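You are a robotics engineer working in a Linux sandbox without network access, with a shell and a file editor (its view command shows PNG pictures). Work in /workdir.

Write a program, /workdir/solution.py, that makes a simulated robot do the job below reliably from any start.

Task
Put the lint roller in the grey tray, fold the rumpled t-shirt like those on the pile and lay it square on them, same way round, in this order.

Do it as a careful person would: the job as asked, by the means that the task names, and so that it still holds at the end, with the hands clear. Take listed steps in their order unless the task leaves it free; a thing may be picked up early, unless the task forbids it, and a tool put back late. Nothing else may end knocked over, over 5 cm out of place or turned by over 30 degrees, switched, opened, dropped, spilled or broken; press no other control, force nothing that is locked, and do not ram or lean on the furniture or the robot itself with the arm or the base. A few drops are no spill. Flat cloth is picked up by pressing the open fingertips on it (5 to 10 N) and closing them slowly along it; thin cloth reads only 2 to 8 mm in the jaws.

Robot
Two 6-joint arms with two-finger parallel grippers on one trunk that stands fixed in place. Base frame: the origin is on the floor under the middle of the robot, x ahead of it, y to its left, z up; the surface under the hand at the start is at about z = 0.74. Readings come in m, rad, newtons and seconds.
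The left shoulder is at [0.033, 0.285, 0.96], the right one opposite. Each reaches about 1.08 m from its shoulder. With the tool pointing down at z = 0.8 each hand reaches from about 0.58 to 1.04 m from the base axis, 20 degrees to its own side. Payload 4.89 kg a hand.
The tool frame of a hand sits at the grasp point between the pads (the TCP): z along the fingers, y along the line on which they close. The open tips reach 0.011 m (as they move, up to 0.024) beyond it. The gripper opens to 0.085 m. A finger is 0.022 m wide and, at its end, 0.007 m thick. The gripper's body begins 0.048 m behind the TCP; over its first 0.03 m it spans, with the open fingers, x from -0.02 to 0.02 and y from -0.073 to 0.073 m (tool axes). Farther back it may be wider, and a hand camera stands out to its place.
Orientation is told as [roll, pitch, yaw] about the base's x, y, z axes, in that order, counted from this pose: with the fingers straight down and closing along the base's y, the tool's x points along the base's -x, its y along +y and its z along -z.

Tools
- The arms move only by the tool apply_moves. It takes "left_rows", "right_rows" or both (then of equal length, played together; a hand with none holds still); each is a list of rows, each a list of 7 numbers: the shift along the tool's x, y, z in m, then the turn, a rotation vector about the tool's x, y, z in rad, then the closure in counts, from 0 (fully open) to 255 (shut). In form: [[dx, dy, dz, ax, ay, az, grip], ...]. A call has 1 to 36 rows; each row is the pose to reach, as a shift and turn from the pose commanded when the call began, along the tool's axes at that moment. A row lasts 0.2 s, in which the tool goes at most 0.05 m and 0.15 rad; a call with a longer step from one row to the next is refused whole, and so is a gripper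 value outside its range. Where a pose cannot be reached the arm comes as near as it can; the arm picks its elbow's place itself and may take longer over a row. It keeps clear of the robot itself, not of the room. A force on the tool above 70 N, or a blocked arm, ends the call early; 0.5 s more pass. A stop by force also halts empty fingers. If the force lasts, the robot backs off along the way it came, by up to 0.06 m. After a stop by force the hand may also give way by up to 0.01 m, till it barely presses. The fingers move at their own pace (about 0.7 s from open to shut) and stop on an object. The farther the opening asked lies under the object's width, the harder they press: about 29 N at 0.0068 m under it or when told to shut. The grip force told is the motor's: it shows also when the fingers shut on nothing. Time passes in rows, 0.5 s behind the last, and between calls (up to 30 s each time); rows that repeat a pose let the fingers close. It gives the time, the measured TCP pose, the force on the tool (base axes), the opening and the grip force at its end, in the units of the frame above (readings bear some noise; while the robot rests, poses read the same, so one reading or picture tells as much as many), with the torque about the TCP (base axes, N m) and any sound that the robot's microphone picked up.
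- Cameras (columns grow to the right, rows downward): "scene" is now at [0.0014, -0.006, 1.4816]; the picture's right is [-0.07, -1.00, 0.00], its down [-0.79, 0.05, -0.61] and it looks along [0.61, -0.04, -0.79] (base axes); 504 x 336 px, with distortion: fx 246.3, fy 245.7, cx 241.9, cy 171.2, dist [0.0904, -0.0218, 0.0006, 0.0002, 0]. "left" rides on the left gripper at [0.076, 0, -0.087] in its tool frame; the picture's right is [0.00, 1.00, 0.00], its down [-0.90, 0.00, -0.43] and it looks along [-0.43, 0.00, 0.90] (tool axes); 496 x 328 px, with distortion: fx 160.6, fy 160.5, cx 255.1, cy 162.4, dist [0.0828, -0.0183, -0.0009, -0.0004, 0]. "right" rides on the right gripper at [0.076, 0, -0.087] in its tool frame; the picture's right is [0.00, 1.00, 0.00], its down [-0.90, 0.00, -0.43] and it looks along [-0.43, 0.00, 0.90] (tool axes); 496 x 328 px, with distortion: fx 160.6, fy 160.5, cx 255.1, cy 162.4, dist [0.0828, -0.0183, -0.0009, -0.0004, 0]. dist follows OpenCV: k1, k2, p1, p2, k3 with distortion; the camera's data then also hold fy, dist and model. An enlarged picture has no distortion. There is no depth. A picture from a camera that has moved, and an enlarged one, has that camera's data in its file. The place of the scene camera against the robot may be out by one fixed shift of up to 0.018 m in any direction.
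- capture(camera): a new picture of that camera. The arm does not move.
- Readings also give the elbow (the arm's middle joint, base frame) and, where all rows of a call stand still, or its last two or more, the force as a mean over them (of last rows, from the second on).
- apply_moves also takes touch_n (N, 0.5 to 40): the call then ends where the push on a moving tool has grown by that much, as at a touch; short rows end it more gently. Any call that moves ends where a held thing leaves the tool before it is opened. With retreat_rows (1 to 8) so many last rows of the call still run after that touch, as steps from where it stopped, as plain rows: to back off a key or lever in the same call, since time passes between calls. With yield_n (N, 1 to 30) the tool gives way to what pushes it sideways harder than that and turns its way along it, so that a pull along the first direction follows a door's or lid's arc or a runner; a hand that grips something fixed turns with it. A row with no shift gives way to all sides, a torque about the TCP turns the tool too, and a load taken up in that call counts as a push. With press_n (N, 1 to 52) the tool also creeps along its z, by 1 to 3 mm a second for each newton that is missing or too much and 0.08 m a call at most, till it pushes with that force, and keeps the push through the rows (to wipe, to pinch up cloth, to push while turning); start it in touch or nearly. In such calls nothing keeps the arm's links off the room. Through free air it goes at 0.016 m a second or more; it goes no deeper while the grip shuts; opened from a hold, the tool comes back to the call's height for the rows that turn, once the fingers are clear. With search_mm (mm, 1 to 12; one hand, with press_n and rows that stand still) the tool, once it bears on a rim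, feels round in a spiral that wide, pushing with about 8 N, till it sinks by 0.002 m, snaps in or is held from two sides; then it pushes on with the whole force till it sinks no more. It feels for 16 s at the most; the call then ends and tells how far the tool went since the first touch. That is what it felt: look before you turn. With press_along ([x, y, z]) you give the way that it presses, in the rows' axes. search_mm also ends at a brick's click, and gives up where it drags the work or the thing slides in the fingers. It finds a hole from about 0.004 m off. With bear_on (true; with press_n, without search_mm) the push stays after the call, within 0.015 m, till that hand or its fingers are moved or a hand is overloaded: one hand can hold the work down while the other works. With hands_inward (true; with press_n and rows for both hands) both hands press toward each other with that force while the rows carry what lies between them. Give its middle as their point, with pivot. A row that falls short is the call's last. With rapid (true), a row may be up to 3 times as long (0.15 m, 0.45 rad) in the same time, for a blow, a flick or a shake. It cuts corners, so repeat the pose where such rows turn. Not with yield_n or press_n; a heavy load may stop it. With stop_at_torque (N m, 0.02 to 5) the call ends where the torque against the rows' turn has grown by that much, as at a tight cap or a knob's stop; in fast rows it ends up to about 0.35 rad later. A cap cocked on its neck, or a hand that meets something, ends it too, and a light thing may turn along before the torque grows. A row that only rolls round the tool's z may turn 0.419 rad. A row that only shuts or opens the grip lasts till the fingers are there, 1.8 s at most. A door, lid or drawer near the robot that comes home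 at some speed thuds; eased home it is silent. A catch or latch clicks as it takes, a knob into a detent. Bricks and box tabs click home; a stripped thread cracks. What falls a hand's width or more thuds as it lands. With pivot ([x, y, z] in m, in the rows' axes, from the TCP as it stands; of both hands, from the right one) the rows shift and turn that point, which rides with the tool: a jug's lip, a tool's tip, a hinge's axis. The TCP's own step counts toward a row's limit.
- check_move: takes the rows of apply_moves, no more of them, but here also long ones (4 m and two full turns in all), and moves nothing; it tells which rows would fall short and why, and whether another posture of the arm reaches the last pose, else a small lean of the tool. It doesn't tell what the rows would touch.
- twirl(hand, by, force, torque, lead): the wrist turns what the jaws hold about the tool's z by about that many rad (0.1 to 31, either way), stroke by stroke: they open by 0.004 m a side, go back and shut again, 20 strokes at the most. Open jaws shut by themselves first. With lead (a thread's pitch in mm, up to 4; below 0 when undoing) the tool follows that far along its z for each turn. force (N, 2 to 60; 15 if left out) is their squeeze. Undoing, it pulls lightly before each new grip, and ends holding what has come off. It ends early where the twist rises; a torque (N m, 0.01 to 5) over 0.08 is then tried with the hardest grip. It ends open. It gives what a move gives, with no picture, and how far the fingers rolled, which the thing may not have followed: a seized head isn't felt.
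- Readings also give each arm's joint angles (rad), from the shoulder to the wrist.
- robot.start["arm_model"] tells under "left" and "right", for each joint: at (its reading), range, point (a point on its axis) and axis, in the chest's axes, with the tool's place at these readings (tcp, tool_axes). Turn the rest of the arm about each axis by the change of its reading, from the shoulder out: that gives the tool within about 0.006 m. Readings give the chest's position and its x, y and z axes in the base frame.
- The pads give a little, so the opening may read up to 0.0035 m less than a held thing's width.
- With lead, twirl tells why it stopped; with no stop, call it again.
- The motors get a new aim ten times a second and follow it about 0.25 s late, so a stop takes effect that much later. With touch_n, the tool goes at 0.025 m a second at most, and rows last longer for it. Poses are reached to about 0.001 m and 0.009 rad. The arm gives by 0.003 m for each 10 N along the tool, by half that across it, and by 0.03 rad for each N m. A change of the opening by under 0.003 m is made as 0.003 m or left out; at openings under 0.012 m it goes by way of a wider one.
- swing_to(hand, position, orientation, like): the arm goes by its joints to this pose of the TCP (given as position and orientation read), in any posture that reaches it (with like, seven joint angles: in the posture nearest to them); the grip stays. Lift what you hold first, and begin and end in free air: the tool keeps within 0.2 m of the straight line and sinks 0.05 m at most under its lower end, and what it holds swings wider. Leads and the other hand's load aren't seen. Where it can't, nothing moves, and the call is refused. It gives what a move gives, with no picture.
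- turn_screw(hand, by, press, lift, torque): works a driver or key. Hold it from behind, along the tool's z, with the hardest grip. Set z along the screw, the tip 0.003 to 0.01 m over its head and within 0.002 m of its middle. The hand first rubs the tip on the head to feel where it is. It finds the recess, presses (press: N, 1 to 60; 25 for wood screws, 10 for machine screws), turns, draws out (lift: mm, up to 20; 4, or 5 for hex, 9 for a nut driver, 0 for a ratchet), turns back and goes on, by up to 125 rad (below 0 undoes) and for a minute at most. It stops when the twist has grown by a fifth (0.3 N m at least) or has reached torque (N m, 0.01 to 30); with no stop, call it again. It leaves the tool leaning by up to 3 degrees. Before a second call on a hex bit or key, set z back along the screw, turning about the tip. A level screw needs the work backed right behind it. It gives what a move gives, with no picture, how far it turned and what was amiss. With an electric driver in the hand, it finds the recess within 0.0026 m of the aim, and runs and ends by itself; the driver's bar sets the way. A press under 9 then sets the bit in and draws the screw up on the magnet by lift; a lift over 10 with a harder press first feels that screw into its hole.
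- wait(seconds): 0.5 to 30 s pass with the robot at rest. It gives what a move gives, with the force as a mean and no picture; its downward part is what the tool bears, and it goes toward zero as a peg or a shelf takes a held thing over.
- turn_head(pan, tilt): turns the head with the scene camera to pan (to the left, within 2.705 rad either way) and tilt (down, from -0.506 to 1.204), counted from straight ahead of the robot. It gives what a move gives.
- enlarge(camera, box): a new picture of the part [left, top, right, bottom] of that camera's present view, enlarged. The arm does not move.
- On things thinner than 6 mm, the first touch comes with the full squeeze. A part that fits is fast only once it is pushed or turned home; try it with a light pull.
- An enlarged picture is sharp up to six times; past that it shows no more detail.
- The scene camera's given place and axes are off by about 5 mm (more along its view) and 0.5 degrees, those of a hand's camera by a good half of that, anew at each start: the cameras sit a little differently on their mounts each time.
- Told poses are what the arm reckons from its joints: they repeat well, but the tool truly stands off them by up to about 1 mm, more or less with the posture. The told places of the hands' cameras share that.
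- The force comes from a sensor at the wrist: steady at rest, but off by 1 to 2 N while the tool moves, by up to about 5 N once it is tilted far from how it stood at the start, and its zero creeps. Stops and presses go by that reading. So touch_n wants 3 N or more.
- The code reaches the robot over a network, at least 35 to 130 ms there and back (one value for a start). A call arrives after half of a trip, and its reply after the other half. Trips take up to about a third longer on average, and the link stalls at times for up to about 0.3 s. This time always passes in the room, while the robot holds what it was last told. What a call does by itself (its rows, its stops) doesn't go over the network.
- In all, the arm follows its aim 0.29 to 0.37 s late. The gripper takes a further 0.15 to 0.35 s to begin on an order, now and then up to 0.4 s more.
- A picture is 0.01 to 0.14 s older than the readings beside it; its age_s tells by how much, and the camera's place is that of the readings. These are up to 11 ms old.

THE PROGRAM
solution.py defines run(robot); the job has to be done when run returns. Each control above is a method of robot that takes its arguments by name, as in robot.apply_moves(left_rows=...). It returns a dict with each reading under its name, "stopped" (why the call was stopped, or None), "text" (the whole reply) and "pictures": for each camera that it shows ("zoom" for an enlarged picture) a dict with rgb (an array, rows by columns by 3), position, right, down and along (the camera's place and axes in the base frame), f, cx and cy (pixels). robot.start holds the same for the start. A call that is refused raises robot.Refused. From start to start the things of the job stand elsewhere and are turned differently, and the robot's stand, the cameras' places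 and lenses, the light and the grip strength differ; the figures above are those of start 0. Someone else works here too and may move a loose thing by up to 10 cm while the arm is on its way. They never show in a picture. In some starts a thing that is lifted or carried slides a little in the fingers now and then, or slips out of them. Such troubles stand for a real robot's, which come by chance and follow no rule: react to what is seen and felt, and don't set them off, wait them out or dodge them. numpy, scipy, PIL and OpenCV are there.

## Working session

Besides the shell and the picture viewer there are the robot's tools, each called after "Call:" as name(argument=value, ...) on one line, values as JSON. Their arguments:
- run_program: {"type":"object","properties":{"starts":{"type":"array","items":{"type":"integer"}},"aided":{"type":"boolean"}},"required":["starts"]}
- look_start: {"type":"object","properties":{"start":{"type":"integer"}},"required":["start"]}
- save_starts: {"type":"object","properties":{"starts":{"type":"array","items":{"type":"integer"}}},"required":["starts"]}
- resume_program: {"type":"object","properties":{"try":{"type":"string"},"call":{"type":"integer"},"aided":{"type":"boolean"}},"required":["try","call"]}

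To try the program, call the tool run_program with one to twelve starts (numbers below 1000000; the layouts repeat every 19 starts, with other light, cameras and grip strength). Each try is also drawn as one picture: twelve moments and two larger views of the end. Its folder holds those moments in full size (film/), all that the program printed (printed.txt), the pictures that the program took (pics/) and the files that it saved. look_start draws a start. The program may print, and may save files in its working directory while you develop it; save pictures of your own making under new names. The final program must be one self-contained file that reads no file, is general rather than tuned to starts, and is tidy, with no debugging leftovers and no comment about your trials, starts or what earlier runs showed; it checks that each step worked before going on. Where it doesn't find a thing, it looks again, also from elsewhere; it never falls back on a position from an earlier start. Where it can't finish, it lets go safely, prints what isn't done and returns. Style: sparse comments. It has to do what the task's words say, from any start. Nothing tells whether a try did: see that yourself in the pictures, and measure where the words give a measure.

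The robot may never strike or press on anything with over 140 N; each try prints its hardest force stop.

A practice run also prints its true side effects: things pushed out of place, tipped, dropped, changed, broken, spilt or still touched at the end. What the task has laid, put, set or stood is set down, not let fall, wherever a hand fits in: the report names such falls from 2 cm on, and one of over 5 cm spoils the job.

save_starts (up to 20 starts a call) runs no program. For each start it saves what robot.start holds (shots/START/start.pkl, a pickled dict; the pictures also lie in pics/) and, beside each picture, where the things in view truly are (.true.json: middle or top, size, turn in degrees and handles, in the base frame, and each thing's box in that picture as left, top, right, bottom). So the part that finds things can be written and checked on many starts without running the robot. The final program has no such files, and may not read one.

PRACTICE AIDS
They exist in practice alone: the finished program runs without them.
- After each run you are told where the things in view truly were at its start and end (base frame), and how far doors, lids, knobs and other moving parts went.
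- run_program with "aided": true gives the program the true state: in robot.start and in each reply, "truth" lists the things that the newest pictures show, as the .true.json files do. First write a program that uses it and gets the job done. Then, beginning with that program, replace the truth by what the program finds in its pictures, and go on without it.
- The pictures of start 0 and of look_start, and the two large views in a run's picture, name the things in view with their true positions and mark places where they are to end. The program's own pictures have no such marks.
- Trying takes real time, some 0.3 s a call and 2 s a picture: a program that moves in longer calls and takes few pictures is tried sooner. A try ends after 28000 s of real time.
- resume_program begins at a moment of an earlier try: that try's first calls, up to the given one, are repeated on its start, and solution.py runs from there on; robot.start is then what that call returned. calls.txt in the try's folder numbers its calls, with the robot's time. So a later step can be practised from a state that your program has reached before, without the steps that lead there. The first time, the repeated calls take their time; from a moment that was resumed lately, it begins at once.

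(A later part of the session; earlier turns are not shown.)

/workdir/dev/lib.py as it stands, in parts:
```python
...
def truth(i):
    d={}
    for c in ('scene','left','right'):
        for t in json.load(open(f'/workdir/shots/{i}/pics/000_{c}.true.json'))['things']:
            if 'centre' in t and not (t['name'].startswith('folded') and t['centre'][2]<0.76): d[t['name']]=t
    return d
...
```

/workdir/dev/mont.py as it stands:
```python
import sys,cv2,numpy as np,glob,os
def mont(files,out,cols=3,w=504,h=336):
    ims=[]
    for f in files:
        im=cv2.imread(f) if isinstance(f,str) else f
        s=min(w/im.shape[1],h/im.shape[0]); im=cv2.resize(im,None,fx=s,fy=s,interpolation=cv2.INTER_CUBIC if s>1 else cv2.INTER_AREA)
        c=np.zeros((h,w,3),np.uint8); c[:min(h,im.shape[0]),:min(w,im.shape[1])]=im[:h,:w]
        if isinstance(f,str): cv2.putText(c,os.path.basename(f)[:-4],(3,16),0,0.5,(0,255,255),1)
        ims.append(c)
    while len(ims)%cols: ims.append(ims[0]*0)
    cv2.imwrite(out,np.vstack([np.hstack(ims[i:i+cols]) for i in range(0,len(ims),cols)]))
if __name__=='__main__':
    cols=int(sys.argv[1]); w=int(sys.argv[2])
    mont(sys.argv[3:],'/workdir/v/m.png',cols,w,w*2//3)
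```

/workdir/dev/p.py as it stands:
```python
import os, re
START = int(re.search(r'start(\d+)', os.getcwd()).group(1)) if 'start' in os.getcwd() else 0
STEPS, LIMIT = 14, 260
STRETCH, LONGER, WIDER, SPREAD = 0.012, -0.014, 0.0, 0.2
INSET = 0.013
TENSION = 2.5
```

```bash
cd /workdir; cat src/c_view.py src/d_find.py
```

```text
# ---------------------------------------------------------------- pictures

def project(picture, points):
    d = np.asarray(points, np.float32) - np.asarray(picture['position'], np.float32)
    axes = np.array([picture['right'], picture['down'], picture['along']], np.float32)
    x, y, z = np.moveaxis(d @ axes.T, -1, 0)
    z = np.maximum(z, 1e-3)
    x, y = np.clip(x / z, -2.2, 2.2), np.clip(y / z, -2.2, 2.2)
    if picture.get('dist') is not None:
        k1, k2, p1, p2, k3 = np.float32(picture['dist'])
        r2 = np.minimum(x * x + y * y, 3.2)
        k = 1 + r2 * (k1 + r2 * (k2 + r2 * k3))
        x, y = (x * k + 2 * p1 * x * y + p2 * (r2 + 2 * x * x),
                y * k + p1 * (r2 + 2 * y * y) + 2 * p2 * x * y)
    return np.stack([picture['cx'] + picture['f'] * x, picture['cy'] + picture.get('fy', picture['f']) * y], -1)


def ray(picture, pixel):
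    f = picture['f']
    matrix = np.array([[f, 0, picture['cx']], [0, picture.get('fy', f), picture['cy']], [0, 0, 1]])
    dist = np.asarray(picture['dist'], float) if picture.get('dist') is not None else None
    x, y = cv2.undistortPoints(np.array([[pixel]], float), matrix, dist).ravel()
    return unit(x * np.asarray(picture['right']) + y * np.asarray(picture['down']) + picture['along'])


class Grid:
    """A map of a level plane: rows run with x, columns with y."""

    def __init__(self, low, high, cell):
        self.low, self.cell = np.array(low, float), cell
        self.shape = tuple(np.ceil((np.array(high) - self.low) / cell).astype(int) + 1)
        self.xy = np.float32(self.low + cell * np.moveaxis(np.indices(self.shape), 0, -1))

    def pixels(self, xy):
        return ((np.asarray(xy) - self.low) / self.cell)[..., ::-1]

    def places(self, pixels):
        return self.low + self.cell * np.asarray(pixels, float)[..., ::-1]

    def fill(self, polygon):
        mask = np.zeros(self.shape, np.uint8)
        cv2.fillPoly(mask, [np.int32(np.round(16 * self.pixels(polygon)))], 1, shift=4)
        return mask > 0

    def disc(self, radius):
        size = 2 * max(1, int(round(radius / self.cell))) + 1
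        return cv2.getStructuringElement(cv2.MORPH_ELLIPSE, (size, size))

    def morph(self, mask, kind, radius):
        return cv2.morphologyEx(np.uint8(mask), kind, self.disc(radius)) > 0

    def blobs(self, mask, least):
        """Connected parts of at least that area, the largest first."""
        count, labels, stats, _ = cv2.connectedComponentsWithStats(np.uint8(mask))
        order = 1 + np.argsort(-stats[1:, cv2.CC_STAT_AREA])
        return [labels == i for i in order if stats[i, cv2.CC_STAT_AREA] * self.cell ** 2 >= least]

    def area(self, mask):
        return np.count_nonzero(mask) * self.cell ** 2

    def outline(self, mask):
        contours = cv2.findContours(np.uint8(mask), cv2.RETR_EXTERNAL, cv2.CHAIN_APPROX_NONE)[0]
        return self.places(max(contours, key=len)[:, 0])

    def view(self, picture, z):
        """The picture's colours on the plane at height z, and where they are valid."""
        uv = np.float32(project(picture, np.dstack([self.xy, np.full(self.shape, z, np.float32)])))
        rgb = cv2.remap(picture['rgb'], uv, None, cv2.INTER_LINEAR)
        seen = cv2.remap(np.uint8(~picture['hidden']), uv, None, cv2.INTER_NEAREST) > 0
        return rgb, seen


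def tint(rgb):
    """Above 0 for blue, below 0 for wood, near 0 for grey and white."""
    rgb = np.float32(rgb)
    return (rgb[..., 2] - rgb[..., 0]) / (rgb[..., 2] + rgb[..., 0] + 12)


def robot_mask(picture, hands):
    """Where the arms and grippers stand in a picture."""
    mask = np.zeros(picture['rgb'].shape[:2], np.uint8)
    balls = []
    for h in HANDS:
        p, R = hands.pose(h)
        found = hands.arm[h].solve(p, R)
        own = norm(p + R @ [0.076, 0, -0.087] - picture['position']) < 0.03
        if found is not None:
            chain = list(found[1][:-1]) + [p - 0.15 * R[:, 2]]
            for a, b, radius in zip(chain, chain[1:], (0.085, 0.075, 0.068, 0.062, 0.062, 0.055)):
                balls += [(a + u * (b - a), radius) for u in np.linspace(0, 1, 3 + int(norm(b - a) / 0.03))]
            balls += [(chain[5] - 0.04 * R[:, 2], 0.06), (chain[1] + 0.3 * (chain[1] - chain[2]), 0.08)]
        if not own:
            balls.append((p + R @ [0.07, 0, -0.095], 0.04))
        half = hands.gap(h) / 2
        tip = tip_length(2 * half)
        parts = [[(x, y, z) for x in (-0.03, 0.03) for y in (-0.04, 0.04) for z in (-0.15, -0.052)]]
        for s in (-1, 1):
            parts.append([(x, s * (half + y), z) for x in (-0.013, 0.013) for y in (-0.002, 0.012)
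                          for z in (tip + 0.002, tip - 0.045)])
            parts.append([(x, s * y, z) for x in (-0.021, 0.021)
                          for y, z in ((half - 0.002, tip - 0.04), (half + 0.03, tip - 0.042), (0.075, -0.07), (0, -0.085))])
        for part in parts:
            corners = p + np.array(part) @ R.T
            if np.any((corners - picture['position']) @ picture['along'] > 0.02):
                pairs = [a + u * (b - a) for a in corners for b in corners for u in (0.2, 0.4)]
                ahead = [q for q in pairs + list(corners) if (q - picture['position']) @ picture['along'] > 0.01]
                cv2.fillConvexPoly(mask, cv2.convexHull(np.int32(project(picture, np.array(ahead)))), 1)
    ring = np.array([along(a) for a in np.linspace(0, 2 * np.pi, 12, endpoint=False)])
    for centre, radius in balls:
        sight = centre - picture['position']
        if sight @ picture['along'] > 0.3 * norm(sight) and norm(sight) > 1.2 * radius:
            a = unit(np.cross(sight, picture['down']))
            rim = centre + 1.08 * radius * (ring[:, :1] * a + ring[:, 1:] * np.cross(unit(sight), a))
            cv2.fillConvexPoly(mask, cv2.convexHull(np.int32(project(picture, rim))), 1)
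    return mask > 0


WOOD_TINT, CLOTH_TINT = -0.31, 0.26


def colour_cast(pictures):
    """How far a camera's tints are off, judged by the wooden top."""
    values = np.concatenate([tint(p['rgb'])[~p['hidden'] & (p['rgb'].max(2) > 70)] for p in pictures])
    values = values[values < -0.2]
    if len(values) < 2000:
        return 0.0
    counts, edges = np.histogram(values, np.arange(-0.5, -0.245, 0.005))
    return float(edges[np.argmax(ndimage.gaussian_filter1d(np.float32(counts), 3))] - WOOD_TINT)


class Map:
    """One or more pictures laid on a level plane; each cell is taken from the steepest view of it."""

    def __init__(self, grid, pictures, z):
        self.grid, self.z = grid, z
        self.rgb = np.zeros(grid.shape + (3,), np.uint8)
        self.tint = np.zeros(grid.shape, np.float32)
        best = np.full(grid.shape, np.inf, np.float32)
        for picture in pictures:
            rgb, seen = grid.view(picture, z)
            x, y, height = picture['position'] - at((0, 0), z)
            cost = np.float32(np.hypot(grid.xy[..., 0] - x, grid.xy[..., 1] - y) / height + picture['doubt'])
            take = seen & (cost < best)
            best[take] = cost[take]
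            self.rgb[take] = rgb[take]
            self.tint[take] = (tint(rgb) - picture['cast'])[take]
        self.seen = np.isfinite(best)
        self.wood = self.seen & (self.tint < -0.225)
        self.blue = self.seen & (self.tint > 0.12)

    def cloth(self, within=True):
        """Blue parts out to their true edges, with prints and dark folds filled in."""
        grid = self.grid
        core = grid.morph(self.blue & within, cv2.MORPH_OPEN, 0.004)
        mask = grid.morph(core, cv2.MORPH_DILATE, 0.008) & self.seen & (self.tint > -0.06) & within
        return ndimage.binary_fill_holes(mask)


class Box:
    """A rectangle on a plane; its length runs along the heading yaw."""

    def __init__(self, centre, length, width, yaw):
        self.centre, self.length, self.width, self.yaw = np.array(centre, float), length, width, yaw

    @classmethod
    def around(cls, points):
        centre, (a, b), angle = cv2.minAreaRect(np.float32(points))
        yaw = np.radians(angle) + (0 if a >= b else np.pi / 2)
        return cls(centre, max(a, b), min(a, b), wrap(yaw, np.pi))

    def place(self, ahead, left):
        return self.centre + ahead * along(self.yaw) + left * across(along(self.yaw))

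    def local(self, points):
        return (np.asarray(points) - self.centre) @ np.array([along(self.yaw), across(along(self.yaw))]).T

    def corners(self, margin=0.0):
        a, b = self.length / 2 + margin, self.width / 2 + margin
        return np.array([self.place(a, b), self.place(a, -b), self.place(-a, -b), self.place(-a, b)])


def find_table(top):
    """Near, far, right and left bounds of the wooden top."""
    grid = top.grid
    parts = grid.blobs(grid.morph(top.wood, cv2.MORPH_OPEN, 0.012), 0.03)
    if not parts:
        return None
    wood = np.any(parts, 0)
    rows = np.flatnonzero(wood.sum(1) * grid.cell > 0.3)
    columns = np.flatnonzero(wood.sum(0) * grid.cell > 0.15)
    if not len(rows) or not len(columns):
        return None
    (near, right), (far, left) = grid.places([[columns[0], rows[0]], [columns[-1], rows[-1]]])
    return near, far, right, left


def grey_things(top, table):
    grid = top.grid
    cloth = grid.morph(top.cloth(), cv2.MORPH_DILATE, 0.006)
    mask = top.seen & (top.tint > -0.17) & ~cloth & table
    return grid.blobs(ndimage.binary_fill_holes(grid.morph(mask, cv2.MORPH_OPEN, 0.005)), 0.003)


def whole(top, mask):
    """Nothing of the thing can be hidden or out of the picture."""
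    return bool(top.seen[top.grid.morph(mask, cv2.MORPH_DILATE, 0.008)].all())


def find_tray(top, table):
    for mask in grey_things(top, table):
        box = Box.around(top.grid.outline(mask))
        if 0.24 < box.length < 0.4 and 0.09 < box.width < 0.2 and whole(top, mask):
            return box
    return None


def find_roller(top, table):
    """A box whose heading points from the handle to the roll."""
    grid = top.grid
    for mask in grey_things(top, table):
        points = grid.xy[mask].astype(float)
        middle = points.mean(0)
        axis = np.linalg.svd(points - middle, full_matrices=False)[2][0]
        for _ in range(2):
            s = (points - middle) @ axis
            low, high = s.min(), s.max()
            ends = [points[abs(s - low - part * (high - low)) < 0.02] for part in (0.2, 0.75)]
            if min(map(len, ends)) == 0:
                break
            if len(ends[0]) > len(ends[1]):
                axis = -axis
        else:
            handle, roll = (end.mean(0) for end in ends)
            width = len(ends[1]) * grid.cell ** 2 / 0.04
            if 0.17 < high - low < 0.28 and 0.035 < width < 0.08 and whole(top, mask):
                axis = unit(roll - handle)
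                s = (points - handle) @ axis
                return Box(handle + axis * (s.min() + s.max()) / 2, np.ptp(s), width, heading(axis))
    return None


def fit_box(points, yaw):
    """The rectangle that the middle parts of an outline's four sides follow."""
    box = Box.around(points)
    if abs(wrap(box.yaw - yaw, np.pi)) > np.pi / 4:
        box = Box(box.centre, box.width, box.length, box.yaw + np.pi / 2)
    box.yaw = yaw + wrap(box.yaw - yaw, np.pi)
    for _ in range(3):
        a, b = box.local(points).T
        sides = [(a, b, abs(b) < 0.42 * box.width, 1), (b, a, abs(a) < 0.42 * box.length, -1)]
        edges, turns = [], []
        for depth, run, middle, sense in sides:
            for sign in (1, -1):
                on = middle & (sign * depth > 0)
                if on.sum() < 10:
                    return box
                edges.append(np.mean(depth[on]))
                turns.append((-sense * np.polyfit(run[on], depth[on], 1)[0], np.ptp(run[on]) ** 3))
        turn = np.average([t for t, _ in turns], weights=[w for _, w in turns])
        box = Box(box.place((edges[0] + edges[1]) / 2, (edges[2] + edges[3]) / 2),
                  edges[0] - edges[1], edges[2] - edges[3], box.yaw + turn)
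    return box


def find_pile(top, table):
    """The blue thing with the squarest outline."""
    found = []
    for mask in top.grid.blobs(top.cloth(table), 0.06):
        box = Box.around(top.grid.outline(mask))
        found.append((top.grid.area(mask) / (box.length * box.width), mask))
    if not found:
        return None
    fullness, mask = max(found, key=lambda item: item[0])
    return mask if fullness > 0.8 else None


def find_roll(top, within):
    """The roller's white roll alone, for where it lies on something else."""
    grid = top.grid
    neutral = top.seen & (abs(top.tint) < 0.14) & within
    if grid.area(neutral) < 0.003:
        return None
    light = top.rgb.min(2)
    peak = np.percentile(light[neutral], 100 * (1 - 0.001 / grid.area(neutral)))
    for part in (0.72, 0.78, 0.84, 0.9):
        for mask in grid.blobs(grid.morph(neutral & (light > part * peak), cv2.MORPH_OPEN, 0.011), 0.0025):
            box = Box.around(grid.outline(mask))
            if 0.085 < box.length < 0.135 and 0.03 < box.width < 0.068:
                return box
    return None


# The shirt seen from the middle between its collar's tips: places as (ahead, left).
SHIRT_LENGTH, SHIRT_WIDTH = 0.66, 0.49
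TOP_EDGE = np.array([(-0.017, 0.0), (-0.013, 0.04), (0.0, 0.072), (-0.015, 0.095), (-0.029, 0.13), (-0.07, 0.21), (-0.16, 0.36)])
SLEEVE_TIP = TOP_EDGE[-1]


def top_edge(left):
    return np.interp(np.abs(left), TOP_EDGE[:, 1], TOP_EDGE[:, 0])


class Shirt:
    """What a map shows of the loose shirt."""

    def __init__(self, top, mask):
        self.grid, self.mask = top.grid, mask
        self.outline = self.grid.outline(mask)
        self.points = self.grid.xy[mask].astype(float)
        self.centre = self.points.mean(0)
        self.depth = self.grid.cell * np.where(mask, ndimage.distance_transform_edt(mask) - 0.5,
                                               0.5 - ndimage.distance_transform_edt(~mask))
        letters = (self.depth > 0.012) & top.seen & (top.tint < 0.1)
        letters &= top.rgb[..., 0] > 1.6 * np.median(top.rgb[..., 0][mask])
        self.printed = self.grid.area(letters) > 0.002
        self.print_at = self.grid.xy[letters].mean(0) if self.printed else None

    def inside(self, points):
        """How far within the outline these places lie."""
        cells = (np.asarray(points) - self.grid.low) / self.grid.cell
        return ndimage.map_coordinates(self.depth, cells.T, order=1, mode='nearest')

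    def fit_collar(self, seeds, reach, most):
        """The frame whose top edge, out to that reach on either side, follows the outline; None if none does."""
        left = np.linspace(-reach, reach, 45)[:, None]
        ahead = top_edge(left)

        def misses(pose):
            return self.inside(pose[:2] + ahead * along(pose[2]) + left * across(along(pose[2])))
        seeds = sorted(seeds, key=lambda pose: np.mean(misses(pose) ** 2))[:6]
        fits = [optimize.least_squares(misses, seed, loss='soft_l1', f_scale=0.003, x_scale=(1, 1, 8), max_nfev=25)
                for seed in seeds]
        best = min(fits, key=lambda fit: fit.cost)
        self.miss = np.sqrt(np.mean(best.fun ** 2)) #D
        if np.sqrt(np.mean(best.fun ** 2)) > most:
            return None
        return Box(best.x[:2], 0, 0, wrap(best.x[2]))

    def collar(self):
        line, step = self.outline, int(0.09 / self.grid.cell)
        seeds = []
        for i in range(0, len(line), 2):
            out = across(unit(line[(i + step) % len(line)] - line[i - step % len(line)]))
            out *= np.sign(np.diff(self.inside([line[i] + 0.03 * out, line[i] - 0.03 * out]))[0]) or 1
            seeds.append(np.array([*(line[i] + 0.02 * out), heading(out)]))
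        return self.fit_collar(seeds, 0.14, 0.005)

    def cover(self, frame):
        """The part of the spread-out body that the cloth fills."""
        places = [frame.place(ahead, left) for ahead in np.linspace(-0.09, 0.02 - SHIRT_LENGTH, 20)
                  for left in np.linspace(-0.47, 0.47, 16) * SHIRT_WIDTH]
        return float(np.mean(self.inside(places) > 0))

    def edge(self, start, way):
        """Where a line from a place within leaves the cloth."""
        steps = np.arange(0, 0.7, 0.001)
        out = np.flatnonzero(self.inside(start + steps[:, None] * way) < 0)
        return start + steps[out[0] if len(out) else -1] * way

    def corner(self, near, way, within):
        """The outline's farthest point in that direction, of those about a place; None if there are none."""
        points = self.outline[np.linalg.norm(self.outline - near, axis=1) < within]
        return points[np.argmax(points @ way)] if len(points) else None

    def back_edge(self, collar):
        """The collar's frame set square to the edge opposite, how far off that is, and how uneven."""
        lefts = np.linspace(-0.13, 0.13, 14)
        aheads = collar.local([self.edge(collar.place(-0.15, left), -along(collar.yaw)) for left in lefts])[:, 0]
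        slope, ahead = np.polyfit(lefts, aheads, 1)
        return Box(collar.centre, 0, 0, collar.yaw - np.arctan(slope)), -ahead, np.std(aheads - slope * lefts)

    def folded(self):
        """The box of a folded shirt, from its back end to the collar's tips; None if it is not folded."""
        box = Box.around(self.outline)
        if not 0.2 < box.width < 0.38 or self.grid.area(self.mask) < 0.77 * box.length * box.width:
            return None
        box = fit_box(self.outline, box.yaw)
        ways = (1, -1) if box.length < 0.5 or not self.printed else (np.sign(box.local(self.print_at)[0]),)
        collar = self.fit_collar([np.array([*box.place(way * (box.length / 2 + 0.012), left), heading(way * along(box.yaw))])
                                  for way in ways for left in (-0.02, 0, 0.02)], 0.1, 0.008)
        if collar is None or abs(wrap(box.yaw - collar.yaw, np.pi)) > 0.35:
            return None
        box.yaw = collar.yaw + wrap(box.yaw - collar.yaw, np.pi)
        (front, self.collar_left), back = box.local(collar.centre), -box.length / 2
        return Box(box.place((front + back) / 2, 0), front - back, box.width, box.yaw)

    def sides(self, box, stations):
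        """How far the cloth reaches to the left and to the right of the box's axis at these places along it."""
        left = across(along(box.yaw))
        return np.array([[box.local(self.edge(box.place(ahead, 0), way * left))[1] for ahead in stations] for way in (1, -1)])

    def proud(self, box):
        """How far the cloth sticks out of that box."""
        return float((abs(box.local(self.outline)) - (box.length / 2, box.width / 2)).max())

    def sharpest_tip(self):
        """The end of the cloth that stands out most, those toward the robot first."""
        body = self.grid.morph(self.mask, cv2.MORPH_OPEN, 0.03)
        cells = tuple(np.int32(np.round((self.outline - self.grid.low) / self.grid.cell)).T)
        beyond = self.grid.cell * ndimage.distance_transform_edt(~body)[cells] if body.any() else 0
        offset = self.outline - self.centre
        return self.outline[np.argmax(beyond + 0.15 * np.linalg.norm(offset, axis=1) - 0.15 * offset[:, 0])]

    def inward(self, tip):
        return unit(self.points[np.linalg.norm(self.points - tip, axis=1) < 0.05].mean(0) - tip)
```

```bash
cd /workdir; tail -n 45 runs/019_start5/log.txt; ls runs/019_start5 runs/019_start5/film; cat dev/last.sh dev/show.sh dev/tops.py; cat dev/t13.py dev/fake.py
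```

```text
# truth [[[0.892 -0.030 0.742] [0.459 -0.008 0.742] [0.465 -0.027 0.742] [0.918 0.020 0.741]] [0.703 -0.114 0.742] 0.490 0.790]
# halved [0.703 -0.126] [-86.72 -91.2] 0.373 0.001 [0.216 0.253]
# state [[0.703 -0.126] -86.72 0.500] 0.002 None True
# goal [0.735 -0.298] 0.800
121 apply6 r626 t239.6 L[0.449 0.450 1.139] F[0.1 -1.1 -0.4] o85.2 
122 apply9 r629 t242.1 R[0.744 -0.811 0.797] F[-0.4 0.4 1.1] o85.2 
123 apply1 r631 t244.4 R[0.744 -0.811 0.756] F[-0.5 -0.3 0.7] o85.2 
124 apply22 r641 t249.5 R[0.744 -0.449 0.756] F[-1.1 -1.8 -0.1] o85.2 
125 apply4 r643 t251.1 R[0.744 -0.489 0.906] F[-0.6 0.1 0.7] o85.2 
126 apply6 r645 t253.0 R[0.745 -0.298 1.161] F[-0.5 -0.5 0.2] o85.2 
# pile [0.729 -0.291] 0.352 0.272 2.425 0.778 [-0.019 0.031] [[[0.728 -0.296 0.769] -88] [[0.744 -0.296 0.749] -90]]
129 apply6 r651 t256.1 L[0.850 0.222 0.844] F[-0.1 -0.8 -0.4] o55.2 R[0.846 -0.007 0.846] F[-0.9 -0.3 0.3] o55.7 
130 apply5 r662 t257.8 L[0.850 0.222 0.764] F[-1.5 -0.4 5.1] o55.7 R[0.846 -0.007 0.765] F[-0.9 -0.5 5.1] o55.7 
131 apply6 r739 t263.4 L[0.851 0.221 0.770] F[-1.3 -1.4 2.5] o7.9 R[0.846 -0.008 0.771] F[-0.5 0.2 2.0] o8.4 
# pinch {left:[[0.850 0.221] 5.500 0.565 7.900 7.100 2.900], right:[[0.845 -0.008] 4.800 0.320 8.400 5.500 1.700]}
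132 apply1 r753 t264.3 L[0.851 0.221 0.780] F[0.1 -1.3 -0.3] o7.9 R[0.846 -0.008 0.783] F[-1.3 0.2 0.3] o8.4 
133 apply3 r779 t266.5 L[0.850 0.221 0.821] F[-0.3 -0.9 -0.3] o7.9 R[0.846 -0.007 0.822] F[-0.9 0.1 -0.1] o8.4 
134 apply1 r790 t267.6 R[0.846 -0.007 0.822] F[-0.5 0.2 -0.2] o6.5 
# tightened {right:[3.700 6.500 23.6]}
# hold {left:[7.900 7.500], right:[6.500 23.6]}
135 apply28 r864 t274.0 L[0.552 -0.236 1.304] F[1.2 -1.1 0.4] o7.2 R[0.789 -0.237 1.308] F[-3.0 -0.5 0.1] o6.5 
# hold {left:[7.200 5.600], right:[6.500 22.8]}
137 apply23 r935 t279.4 L[0.562 -0.195 0.817] F[-0.8 -0.8 1.2] o7.2 R[0.790 -0.183 0.818] F[0.2 -0.8 4.8] o6.5 
# hold {left:[7.200 5.100], right:[6.500 22.7]}
138 apply8 r964 t281.9 L[0.559 -0.164 0.916] F[-0.2 -0.8 -0.3] o30.5 R[0.789 -0.154 0.917] F[-0.8 -0.1 0.3] o30.5 
139 apply6 r967 t283.8 L[0.448 0.449 1.137] F[0.2 -0.7 -0.2] o85.2 
# true {name:blue work t-shirt, centre:[0.711 -0.298 0.792], corners:[[0.545 -0.167 0.793] [0.558 -0.433 0.820] [0.903 -0.427 0.783] [0.868 -0.147 0.788]], top_z:0.826, own_corners:[[0.819 -0.227 0.784] [0.810 -0.302 0.795] [0.804 -0.258 0.780] [0.753 -0.324 0.797]], lies_open:0.300, neck:[0.901 -0.292 0.781]} [[[0.728 -0.296 0.769] -88] [[0.744 -0.296 0.749] -90]]
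140 apply3 r968 t285.3 R[0.739 -0.290 1.161] F[-0.8 0.2 0.8] o85.2 
# pile [0.731 -0.290] 0.368 0.287 3.331 0.794 [-0.006 0.015] [[[0.728 -0.296 0.769] -88] [[0.744 -0.296 0.749] -90]]
# laid [0.002 0.001] 0.368 0.287 0.905 proud 0.015 [[0.146 0.144 0.145 0.147 0.151 0.145] [-0.147 -0.146 -0.144 -0.144 -0.144 -0.141]] -0.004 {name:blue work t-shirt, centre:[0.711 -0.298 0.792], corners:[[0.545 -0.167 0.793] [0.558 -0.433 0.820] [0.903 -0.427 0.783] [0.868 -0.147 0.788]], top_z:0.826, own_corners:[[0.819 -0.227 0.784] [0.810 -0.302 0.795] [0.804 -0.258 0.780] [0.753 -0.324 0.797]], lies_open:0.300, neck:[0.901 -0.292 0.781]}
143 apply1 r971 t286.5 L[0.450 0.451 1.141] F[-0.3 -0.8 -0.2] o85.2 
144 apply9 r974 t289.0 R[0.730 -0.102 0.799] F[0.7 1.5 0.5] o85.2 
145 apply1 r977 t291.3 R[0.729 -0.102 0.758] F[0.4 1.6 0.7] o85.2 
146 apply22 r1036 t296.4 R[0.734 -0.470 0.765] F[0.2 10.5 13.2] o88.1 
147 apply4 r1050 t298.0 R[0.734 -0.431 0.909] F[0.8 1.3 0.1] o85.2 
148 apply6 r1052 t300.0 R[0.745 -0.629 1.161] F[-0.8 -0.4 0.4] o85.2 
# pile [0.735 -0.590] 0.365 0.356 -0.774 0.794 [-0.012 0.009] [[[0.729 -0.621 0.769] -91] [[0.749 -0.542 0.749] -94]]
151 apply1 r1055 t301.2 L[0.450 0.451 1.141] F[-0.3 -0.9 -0.6] o85.2 
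152 apply9 r1058 t303.7 R[0.744 -0.367 0.799] F[0.7 1.7 0.4] o85.2 
153 apply1 r1060 t306.1 R[0.744 -0.367 0.759] F[0.5 1.1 0.3] o85.2 
154 apply6 r1081 t308.0 R[0.744 -0.436 0.761] F[-0.3 6.1 4.4] o85.9 
155 apply4 r1085 t309.5 R[0.744 -0.397 0.910] F[0.4 1.1 0.4] o85.2 
156 apply6 r1087 t311.7 R[0.746 -0.629 1.162] F[-0.3 -0.5 0.8] o85.2 
# pile [0.742 -0.642] 0.364 0.361 2.104 0.794 [-0.011 0.011] [[[0.738 -0.672 0.769] -89] [[0.756 -0.590 0.749] -92]]
# end real 1089 cpu 3.871
runs/019_start5:
calls.txt
d083_top.png
d106_top.png
d120_top.png
d128_pile.png
d142_pile.png
d150_pile.png
d158_pile.png
film
film.png
log.txt
pics
printed.txt
replies.pkl
solution.py

runs/019_start5/film:
00_157s.png
01_166s.png
02_185s.png
03_194s.png
04_207s.png
05_220s.png
06_242s.png
07_256s.png
08_274s.png
09_274s.png
10_306s.png
11_312s.png
cd /workdir; date; d=$(ls -d runs/* | tail -1); echo $d; grep -E "${1:-^#|!!|stopped}" $d/log.txt | grep -v "^# strip" | cut -c1-${2:-300}; python3 dev/tops.py 3 600 $(ls $d/d*.png | tail -n +2) $(ls $d/pics/*.png | grep -E "scene" | grep -v 000_)
#!/bin/bash
# show.sh RUN pattern : logs of a batch
cd /workdir; date
for d in $(ls -d runs/$1*); do echo "== $d"; grep -E "${2:-^#|!!}" $d/log.txt | cut -c1-${3:-200}; done
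import sys,glob,cv2,numpy as np
sys.path.insert(0,'/workdir/dev'); from mont import mont
# tops.py COLS WIDTH files: crop to the blue part
cols,w=int(sys.argv[1]),int(sys.argv[2]); ims=[]
for f in sys.argv[3:]:
    im=cv2.imread(f); b=im.astype(int); m=np.uint8((b[...,0]-b[...,2])>0.15*(b[...,0]+b[...,2]+12))
    n,l,st,c=cv2.connectedComponentsWithStats(cv2.morphologyEx(m,cv2.MORPH_OPEN,np.ones((3,3))))
    if 'top' in f and n>1:
        H,W=m.shape; k=max(range(1,n),key=lambda i: st[i,4]*(0.2 if c[i][0]>0.72*W and st[i,2]<110 else 1)); x,y=st[k,0]+st[k,2]//2,st[k,1]+st[k,3]//2
        r=max(st[k,2],st[k,3]*1.25)//2+14; im=cv2.copyMakeBorder(im,300,300,300,300,0)[300+y-int(r*.8):300+y+int(r*.8),300+x-int(r):300+x+int(r)]
    s=min(w/im.shape[1],w*.8/im.shape[0]); im=cv2.resize(im,None,fx=s,fy=s,interpolation=cv2.INTER_CUBIC)
    cv2.putText(im,f.split('start')[1].replace('.png',''),(3,14),0,0.5,(0,255,255),1); ims.append(im)
mont(ims,'/workdir/v/m.png',cols,w,int(w*.8))
"""dry run of each step with synthetic shirts"""
exec(open('/workdir/dev/fake.py').read())
import traceback
exec(open('/workdir/dev/p.py').read())
_note=note
def note(*a):
    if a[0] in ('halve','goal'): _note(*a)
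_am=Fake.apply_moves
def am(s,**kw):
    p0={h:(s.p[h],s.R[h]) for h in HANDS}; n=len(kw.get('left_rows') or kw.get('right_rows')); worst=9; last=None
    for i in range(n):
        poses={h:(p0[h][0]+p0[h][1]@kw[h+'_rows'][i][:3],p0[h][1]@rotation(kw[h+'_rows'][i][3:6])) if h+'_rows' in kw else p0[h] for h in HANDS}
        c=s.H.clearance(poses)
        if c<worst: worst,wp=c,poses
        q=[s.H.arm[h].solve(*poses[h]) for h in HANDS]
        if None not in q:
            q=np.array([x[0] for x in q])
            if last is not None and abs(q-last).max()>1.5: print('   JUMP',s.step,np.round(q-last,1))
            last=q
    if worst<-0.004: print('   CLEAR',s.step,round(worst,3),np.round(wp['left'][0],2),np.round(wp['right'][0],2))
    kw.pop('press_n',None)
    return _am(s,**kw)
Fake.apply_moves=am
def poly(frame,kind):
    te=[(top_edge(u),u) for u in np.linspace(-.36,.36,73)]
    L=.66 if kind=='open' else .353
    pts=te+[(-.274,.283),(-.25,.245),(-L,.245),(-L,-.245),(-.25,-.245),(-.274,-.283)]
    return np.array([frame.place(a,b) for a,b in pts])
def shirt(job,pg,printed=True):
    g=job.grid; m=g.fill(pg)&job.on_table(g,0.002); top=types.SimpleNamespace(grid=g,seen=m|True,tint=np.float32(m)*.3,rgb=np.zeros(g.shape+(3,),np.uint8))
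    s=Shirt(top,m); s.printed=printed; s.print_at=pg[:41].mean(0); s.collar_left=0; return s
PILES={0:(.617,-.577),1:(.852,-.692),2:(.672,-.168),3:(.652,-.481),5:(.735,-.635),6:(.456,-.548),9:(.645,-.085),14:(.699,-.605),15:(.775,-.376)}
for i,side in itertools.product([int(a) for a in sys.argv[1:]] or PILES,(-1,1)):
    T=truth(i); tx,ty=T['grey tray']['centre'][:2]; print('=====',i,side); c0=time.process_time()
    f=Fake(start(i),None); job=Job(f); job.table=(tx-.215,tx+.535,ty-1.05,ty+.25); job.grid=Grid((tx-.365,ty-1.08),(tx+.535,ty+.28),.003)
    job.tray=Box((tx,ty+.165),.3,.12,0); job.pile=job.home=Box(PILES[i] if i in PILES else T['folded blue t-shirt']['centre'][:2],.353,.273,0.05); job.pile_z=.779
    job.picture=lambda c: None
    def mp(z): 
        job.go(Leg(right=job.over('right', job.pile.place(0.01, 0), 0.42), pace=FAST)); return shirt(job,job.pile.corners())
    job.measure_pile=mp
    _taut=job.tauten
    def tauten(line,*a): f.taut=line.width+0.05; r=_taut(line,*a); f.taut=9; return r
    job.tauten=tauten; f.taut=9
    _lay=job.lay_out
    def lay_out(*a): f.line=_lay(*a); return f.line
    job.lay_out=lay_out
    def lookpose(place):
        x,y=place; goals={h:job.over(h,(min(x,0.8),y+0.21*SIDE[h]),0.42) for h in HANDS}
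        job.go(Leg({h:Goal(goal.p,tool(INWARD[h]),OPEN) for h,goal in goals.items()},FAST))
    def see(pics):
        h=max(HANDS,key=lambda h:f.p[h][2]-10*(f.o[h]>0.02)); return shirt(job,Box(f.p[h][:2]-[0,SIDE[h]*.25],.1,.4,0).corners())
    job.see_shirt=see
    _plan=job.halving_plan
    def plan(*a): f.plan=_plan(*a); return f.plan
    job.halving_plan=plan
    try:
        t=f.clock; times=[]
        def step(n):
            global t
            if hasattr(f,'step'): times.append((f.step,round(f.clock-t)))
            t=f.clock; f.step=n
        step('shake'); c=np.array(T['blue work t-shirt']['centre'][:2]); lookpose(c)
        place=job.shake_out(shirt(job,Box(c,.3,.22,0.3).corners())); lookpose(place)
        step('turn'); L=f.line; yaw=L.yaw+side*2.4; hem=L.place(0.03,-side*0.39); fr=Box(hem,0,0,yaw); fr=Box(fr.place(.66,-side*.245),0,0,yaw)
        s=shirt(job,poly(fr,'open'),False); s.outline=s.outline[L.local(s.outline)[:,0]<0.04]
        print('   first: line',np.round(L.centre,2),'sleeve',np.round(fr.place(-.16,side*.36),2),'near',job.table[0])
        place=job.turn_over(s,fr); lookpose(place)
        step('halve'); L=f.line; hem=L.place(0.02,-side*0.255); fr=Box(hem,0,0,side*np.pi/2); fr=Box(fr.place(.66,side*.245),0,0,fr.yaw); s=shirt(job,poly(fr,'open')); col=s.collar()
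        print('   open: collar',np.round(fr.centre,2),'room',np.round(job.room(),2),'cover',s.cover(col))
        place=job.halve(s,col); lookpose(place)
        step('pile'); take,lay,way=f.plan; fr=Box(lay.place(way*.335,0),0,0,wrap(lay.yaw+(way<0)*np.pi)); s=shirt(job,poly(fr,'half')); job.fold_onto_pile(s,*job.halved(s,s.collar()))
        step('home'); job.pile_home(.795); step('end'); print('   pile',np.round(job.pile.centre-job.home.centre,3))
    except Exception: traceback.print_exc(limit=-3,file=sys.stdout)
    print('clock',round(f.clock),f.calls,times,'cpu',round(time.process_time()-c0,1))
"""Kinematic dry run: catches crashes and reach trouble; pictures are redrawn from a flat top view of a saved run."""
exec(open('/workdir/dev/lib.py').read())
class Refused(Exception): pass
class Fake:
    Refused=Refused
    def __init__(s, st, scene):
        s.start=st; s.H=Hands(types.SimpleNamespace(start=st)); s.clock=0; s.scene=scene
        s.p=dict(s.H.p); s.R=dict(s.H.R); s.o={h:OPEN for h in HANDS}; s.calls=0
    def reply(s,**k):
        o={'clock':s.clock,'stopped':None,'text':'','pictures':{}}
        for h in HANDS:
            o[h+'_position']=list(s.p[h]); o[h+'_orientation']=list(Rotation.from_matrix(s.R[h]@DOWNWARD.T).as_euler('xyz')); o[h+'_force']=[0,-SIDE[h]*max(0,60*(norm(s.p['left']-s.p['right'])-getattr(s,'taut',0.5))),0]; o[h+'_finger_force']=8; o[h+'_opening']=max(s.o[h],0.004)
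        o.update(k); return o
    def apply_moves(s,rapid=False,touch_n=None,**kw):
        s.calls+=1; k={}
        for h in HANDS:
            rows=kw.get(h+'_rows')
            if rows is None: continue
            assert 1<=len(rows)<=36
            p0,R0=s.p[h],s.R[h]; lp,lR=p0,R0
            for r in rows:
                p=p0+R0@r[:3]; R=R0@rotation(r[3:6]); m=3 if rapid else 1
                if norm(p-lp)>0.05*m+1e-6 or norm(rotvec(lR.T@R))>0.15*m+1e-6: raise Refused('long step')
                if s.H.arm[h].solve(p,R) is None: print('   UNREACHABLE row',h,np.round(p,3))
                lp,lR=p,R
                if touch_n==4 and p[2]<(0.764 if h=='left' else 0.802): k={'stopped':'as was asked'}; break
            s.p[h],s.R[h],s.o[h]=lp,lR,OPEN*(1-r[6]/255); n=len(rows)
        s.clock+=0.5+0.2*n
        return s.reply(**k)
    def cam(s,c):
        pic=dict(s.start['pictures'][c])
        if c!='scene':
            p,R=s.p[c],s.R[c]; pic.update(position=p+R@[0.076,0,-0.087],right=R@[0,1,0],down=R@unit([-.9,0,-.43]),along=R@unit([-.43,0,.9]))
        return pic
    def draw(s,pic,shape):
        v,u=np.indices(shape); d=((u-pic['cx'])/pic['f'])[...,None]*pic['right']+((v-pic['cy'])/pic['f'])[...,None]*pic['down']+np.array(pic['along'])
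        t=(0.75-pic['position'][2])/np.minimum(d[...,2],-1e-3); xy=np.array(pic['position'][:2])+t[...,None]*d[...,:2]
        grid,rgb=s.scene(s)
        return dict(pic,dist=None,fy=pic['f'],rgb=cv2.remap(rgb,np.float32(grid.pixels(xy)),None,cv2.INTER_LINEAR,borderValue=(90,90,90)))
    def capture(s,camera):
        pic=s.cam(camera); return s.reply(pictures={camera:s.draw(pic,pic['rgb'].shape[:2])})
    def enlarge(s,camera,box):
        pic=s.cam(camera); k=500/max(box[2]-box[0],box[3]-box[1]); pic.update(f=pic['f']*k,cx=(pic['cx']-box[0])*k,cy=(pic['cy']-box[1])*k)
        return s.reply(pictures={'zoom':s.draw(pic,(int(k*(box[3]-box[1])),int(k*(box[2]-box[0]))))})
    def turn_head(s,**k): return s.reply()
    def wait(s,seconds): s.clock+=seconds; return s.reply()
```

```bash
cd /workdir; ls runs/019_start5/pics | tail -20; python3 - <<'E'
import sys,cv2
sys.path.insert(0,'dev'); from mont import mont
d='runs/019_start5/'
import glob
fs=[d+'d142_pile.png',d+'d120_top.png',d+'film/10_306s.png',d+'film/11_312s.png']+sorted(glob.glob(d+'pics/*zoom*.png'))[-3:-1]
print(fs)
mont([cv2.imread(f) for f in fs],'v/m.png',3,640,520)
E
```

```text
147_right.json
147_right.png
155_right.json
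155_right.png
156_zoom.json
156_zoom.png
166_scene.json
166_scene.png
171_right.json
171_right.png
172_zoom.json
172_zoom.png
180_right.json
180_right.png
181_zoom.json
181_zoom.png
189_right.json
189_right.png
190_zoom.json
190_zoom.png
['runs/019_start5/d142_pile.png', 'runs/019_start5/d120_top.png', 'runs/019_start5/film/10_306s.png', 'runs/019_start5/film/11_312s.png', 'runs/019_start5/pics/172_zoom.png', 'runs/019_start5/pics/181_zoom.png']
```

View /workdir/v/m.png

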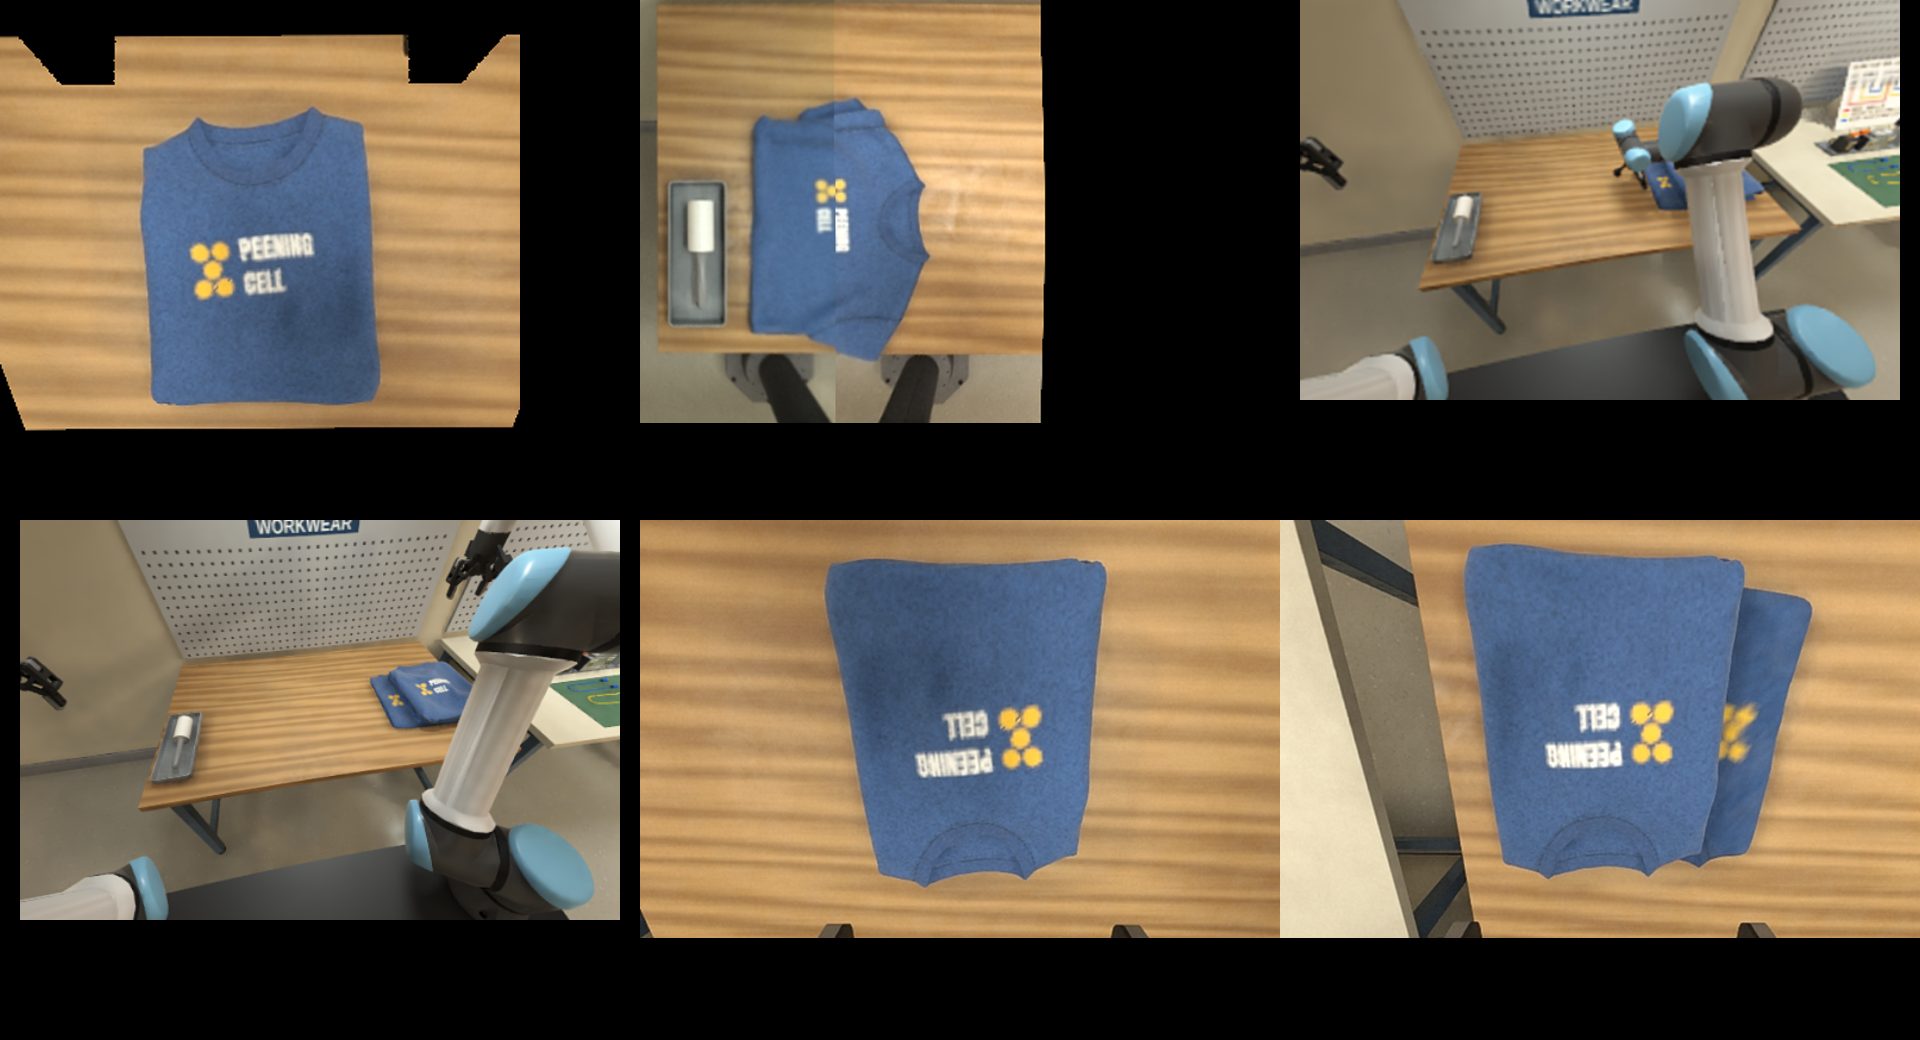

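```bash
cd /workdir; python3 dev/t13.py 1 2 9 6 2>&1 | cut -c1-220; cat dev/lib.py; grep -h -i -E "someone|moved by|shoved|pushed" runs/*/printed.txt | sort | uniq -c | head; cat runs/019_start5/printed.txt | head -20
```

```text
===== 1 -1
   first: line [ 1.06 -0.12] sleeve [0.64 0.01] near 0.5700000000000001
   open: collar [ 0.73 -0.42] room [-0.55  0.26] cover 0.8125
Traceback (most recent call last):
  File "/workdir/src/g_fold.py", line 88, in halve
    take, lay, way = self.halving_plan(spots, side)
                     ~~~~~~~~~~~~~~~~~^^^^^^^^^^^^^
  File "/workdir/dev/t13.py", line 54, in plan
    def plan(*a): f.plan=_plan(*a); return f.plan
                         ~~~~~^^^^
  File "/workdir/src/g_fold.py", line 77, in halving_plan
    raise Trouble('the middle of the shirt is out of reach')
Trouble: the middle of the shirt is out of reach
clock 93 55 [('shake', 65), ('turn', 27)] cpu 1.3
===== 1 1
   first: line [ 1.06 -0.12] sleeve [ 0.64 -0.26] near 0.5700000000000001
   open: collar [0.68 0.21] room [-0.55  0.26] cover 0.75
Traceback (most recent call last):
  File "/workdir/src/g_fold.py", line 88, in halve
    take, lay, way = self.halving_plan(spots, side)
                     ~~~~~~~~~~~~~~~~~^^^^^^^^^^^^^
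  File "/workdir/dev/t13.py", line 54, in plan
    def plan(*a): f.plan=_plan(*a); return f.plan
                         ~~~~~^^^^
  File "/workdir/src/g_fold.py", line 77, in halving_plan
    raise Trouble('the middle of the shirt is out of reach')
Trouble: the middle of the shirt is out of reach
clock 92 55 [('shake', 65), ('turn', 27)] cpu 1.4
===== 2 -1
   first: line [0.89 0.36] sleeve [0.45 0.38] near 0.42000000000000004
   open: collar [0.55 0.02] room [-0.02  0.8 ] cover 0.75
# halve [array([0.46098855, 0.35832871]), array([0.75398851, 0.35848429])] -89.97 [0.7   0.347] -90.0 1.0
# goal [ 0.672 -0.168] 0.36
   pile [0. 0.]
clock 136 78 [('shake', 64), ('turn', 25), ('halve', 20), ('pile', 26), ('home', 0)] cpu 1.5
===== 2 1
   first: line [0.89 0.36] sleeve [0.53 0.11] near 0.42000000000000004
   open: collar [0.74 0.65] room [-0.02  0.8 ] cover 1.0
# halve [array([0.54417018, 0.31479987]), array([0.94416828, 0.31603199])] -89.824 [0.7  0.03] -90.0 -1.0
Traceback (most recent call last):
  File "/workdir/src/g_fold.py", line 90, in halve
    self.pinch(self.ends_of(take), THIN, span=0.055)
    ~~~~~~~~~~^^^^^^^^^^^^^^^^^^^^^^^^^^^^^^^^^^^^^^
  File "/workdir/src/f_cloth.py", line 37, in pinch
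    poses = self.stand(grips, self.z if z is None else z, play)
  File "/workdir/src/f_cloth.py", line 32, in stand
    raise Trouble('the shirt cannot be reached there')
Trouble: the shirt cannot be reached there
clock 90 55 [('shake', 64), ('turn', 26)] cpu 1.7
===== 9 -1
   first: line [0.85 0.44] sleeve [0.41 0.46] near 0.37
Traceback (most recent call last):
  File "/workdir/src/g_fold.py", line 46, in turn_over
    self.pinch({shoulder: self.at_tip(shoulder, tip, inward, inset),
    ~~~~~~~~~~^^^^^^^^^^^^^^^^^^^^^^^^^^^^^^^^^^^^^^^^^^^^^^^^^^^^^^
  File "/workdir/src/f_cloth.py", line 37, in pinch
    poses = self.stand(grips, self.z if z is None else z, play)
  File "/workdir/src/f_cloth.py", line 32, in stand
    raise Trouble('the shirt cannot be reached there')
Trouble: the shirt cannot be reached there
clock 65 39 [('shake', 65)] cpu 0.6
===== 9 1
   first: line [0.85 0.44] sleeve [0.49 0.2 ] near 0.37
   open: collar [0.7  0.74] room [0.06 0.86] cover 1.0
Traceback (most recent call last):
  File "/workdir/src/g_fold.py", line 88, in halve
    take, lay, way = self.halving_plan(spots, side)
                     ~~~~~~~~~~~~~~~~~^^^^^^^^^^^^^
  File "/workdir/dev/t13.py", line 54, in plan
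    def plan(*a): f.plan=_plan(*a); return f.plan
                         ~~~~~^^^^
  File "/workdir/src/g_fold.py", line 77, in halving_plan
    raise Trouble('the middle of the shirt is out of reach')
Trouble: the middle of the shirt is out of reach
clock 90 55 [('shake', 65), ('turn', 25)] cpu 1.5
===== 6 -1
   first: line [0.82 0.  ] sleeve [0.4  0.14] near 0.22
   open: collar [ 0.55 -0.36] room [-0.4  0.4] cover 1.0
# halve [array([ 0.35410978, -0.02077767]), array([ 0.75410754, -0.02211823])] -90.192 [0.5   0.235] -90.0 1.0
# goal [ 0.456 -0.274] 0.308
   pile [0. 0.]
clock 156 90 [('shake', 65), ('turn', 25), ('halve', 20), ('pile', 36), ('home', 11)] cpu 2.0
===== 6 1
   first: line [0.82 0.  ] sleeve [ 0.4  -0.14] near 0.22
   open: collar [0.55 0.36] room [-0.4  0.4] cover 1.0
# halve [array([0.35434069, 0.02308963]), array([0.75434053, 0.02345212])] 90.052 [0.5   0.235] -90.0 1.0
# goal [ 0.456 -0.274] 0.308
   pile [0. 0.]
clock 162 91 [('shake', 65), ('turn', 25), ('halve', 25), ('pile', 36), ('home', 11)] cpu 2.0
import pickle,time,types,glob,sys,json,os
sys.path.insert(0,'/workdir/dev')
from mont import mont
for f in sorted(glob.glob('/workdir/src/*.py')): exec(compile(open(f).read(),f,'exec'))
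def start(i): return pickle.load(open(f'/workdir/shots/{i}/start.pkl','rb'))
def truth(i):
    d={}
    for c in ('scene','left','right'):
        for t in json.load(open(f'/workdir/shots/{i}/pics/000_{c}.true.json'))['things']:
            if 'centre' in t and not (t['name'].startswith('folded') and t['centre'][2]<0.76): d[t['name']]=t
    return d
def show(im):
    return np.ascontiguousarray(im[::-1,::-1,::-1] if im.ndim==3 else np.dstack([np.uint8(im[::-1,::-1])*(255 if im.dtype==bool else 1)]*3))
def note(*a): print('#',*[np.round(x,3) if isinstance(x,(float,np.ndarray,np.floating)) else x for x in a])
def save(*a,**k): pass
def keep(*a,**k): pass
def replies(d):
    out=[]
    with open(d+'/replies.pkl','rb') as f:
        while True:
            try: out.append(pickle.load(f))
            except Exception: break
    return out
def pics_of(d, want=None):
    """labelled pictures of a run: list of (n, camera, picture, reading, truth)"""
    R=replies(d); st=R[0][3]; H=Hands(types.SimpleNamespace(start=st)); cast={}; out=[]
    for n,name,kw,o in R:
        if 'left_position' in o: H.now=o
        for c,p in o['pictures'].items():
            cam=kw.get('camera',c)
            if want is not None and n not in want and n>0: continue
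            p=dict(p,rgb=cv2.imdecode(p['rgb'],1),doubt=float(cam=='scene')); p['hidden']=robot_mask(p,H)
            if cam not in cast: cast[cam]=colour_cast([p])
            p['cast']=cast[cam]
            t=[t for t in o.get('truth') or [] if t['name']=='blue work t-shirt']
            out.append((n,cam,p,H.now,t[0] if t else None))
    return out
def true_pile(): return None
def true_shirt(): return None
```

```bash
cd /workdir; python3 - <<'E'
exec(open('/workdir/dev/lib.py').read())
for i in range(19):
    T=truth(i); s=T['blue work t-shirt']; p=T['folded blue t-shirt']; c=np.array(s['corners']) if 'corners' in s else None
    tx,ty=T['grey tray']['centre'][:2]
    print(i,'near %.2f right %.2f left %.2f'%(tx-.215,ty-1.05,ty+.25),'pile',np.round(p['centre'][:2],2),p.get('yaw'),'shirt',np.round(s['centre'][:2],2),'y',np.round([c[:,1].min(),c[:,1].max()],2),'gap %.2f'%(c[:,1].min()-p['centre'][1]-.14), 'roller',np.round(T['lint roller']['centre'][:2],2))
E
grep -l "no longer there" runs/*/log.txt
```

```text
0 near 0.32 right -0.85 left 0.45 pile [ 0.62 -0.58] -92.0 shirt [ 0.5 -0.1] y [-0.22  0.01] gap 0.22 roller [ 0.69 -0.33]
runs/014_start5/log.txtTraceback (most recent call last):
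  File "<stdin>", line 3, in <module>
KeyError: 'folded blue t-shirt'
```

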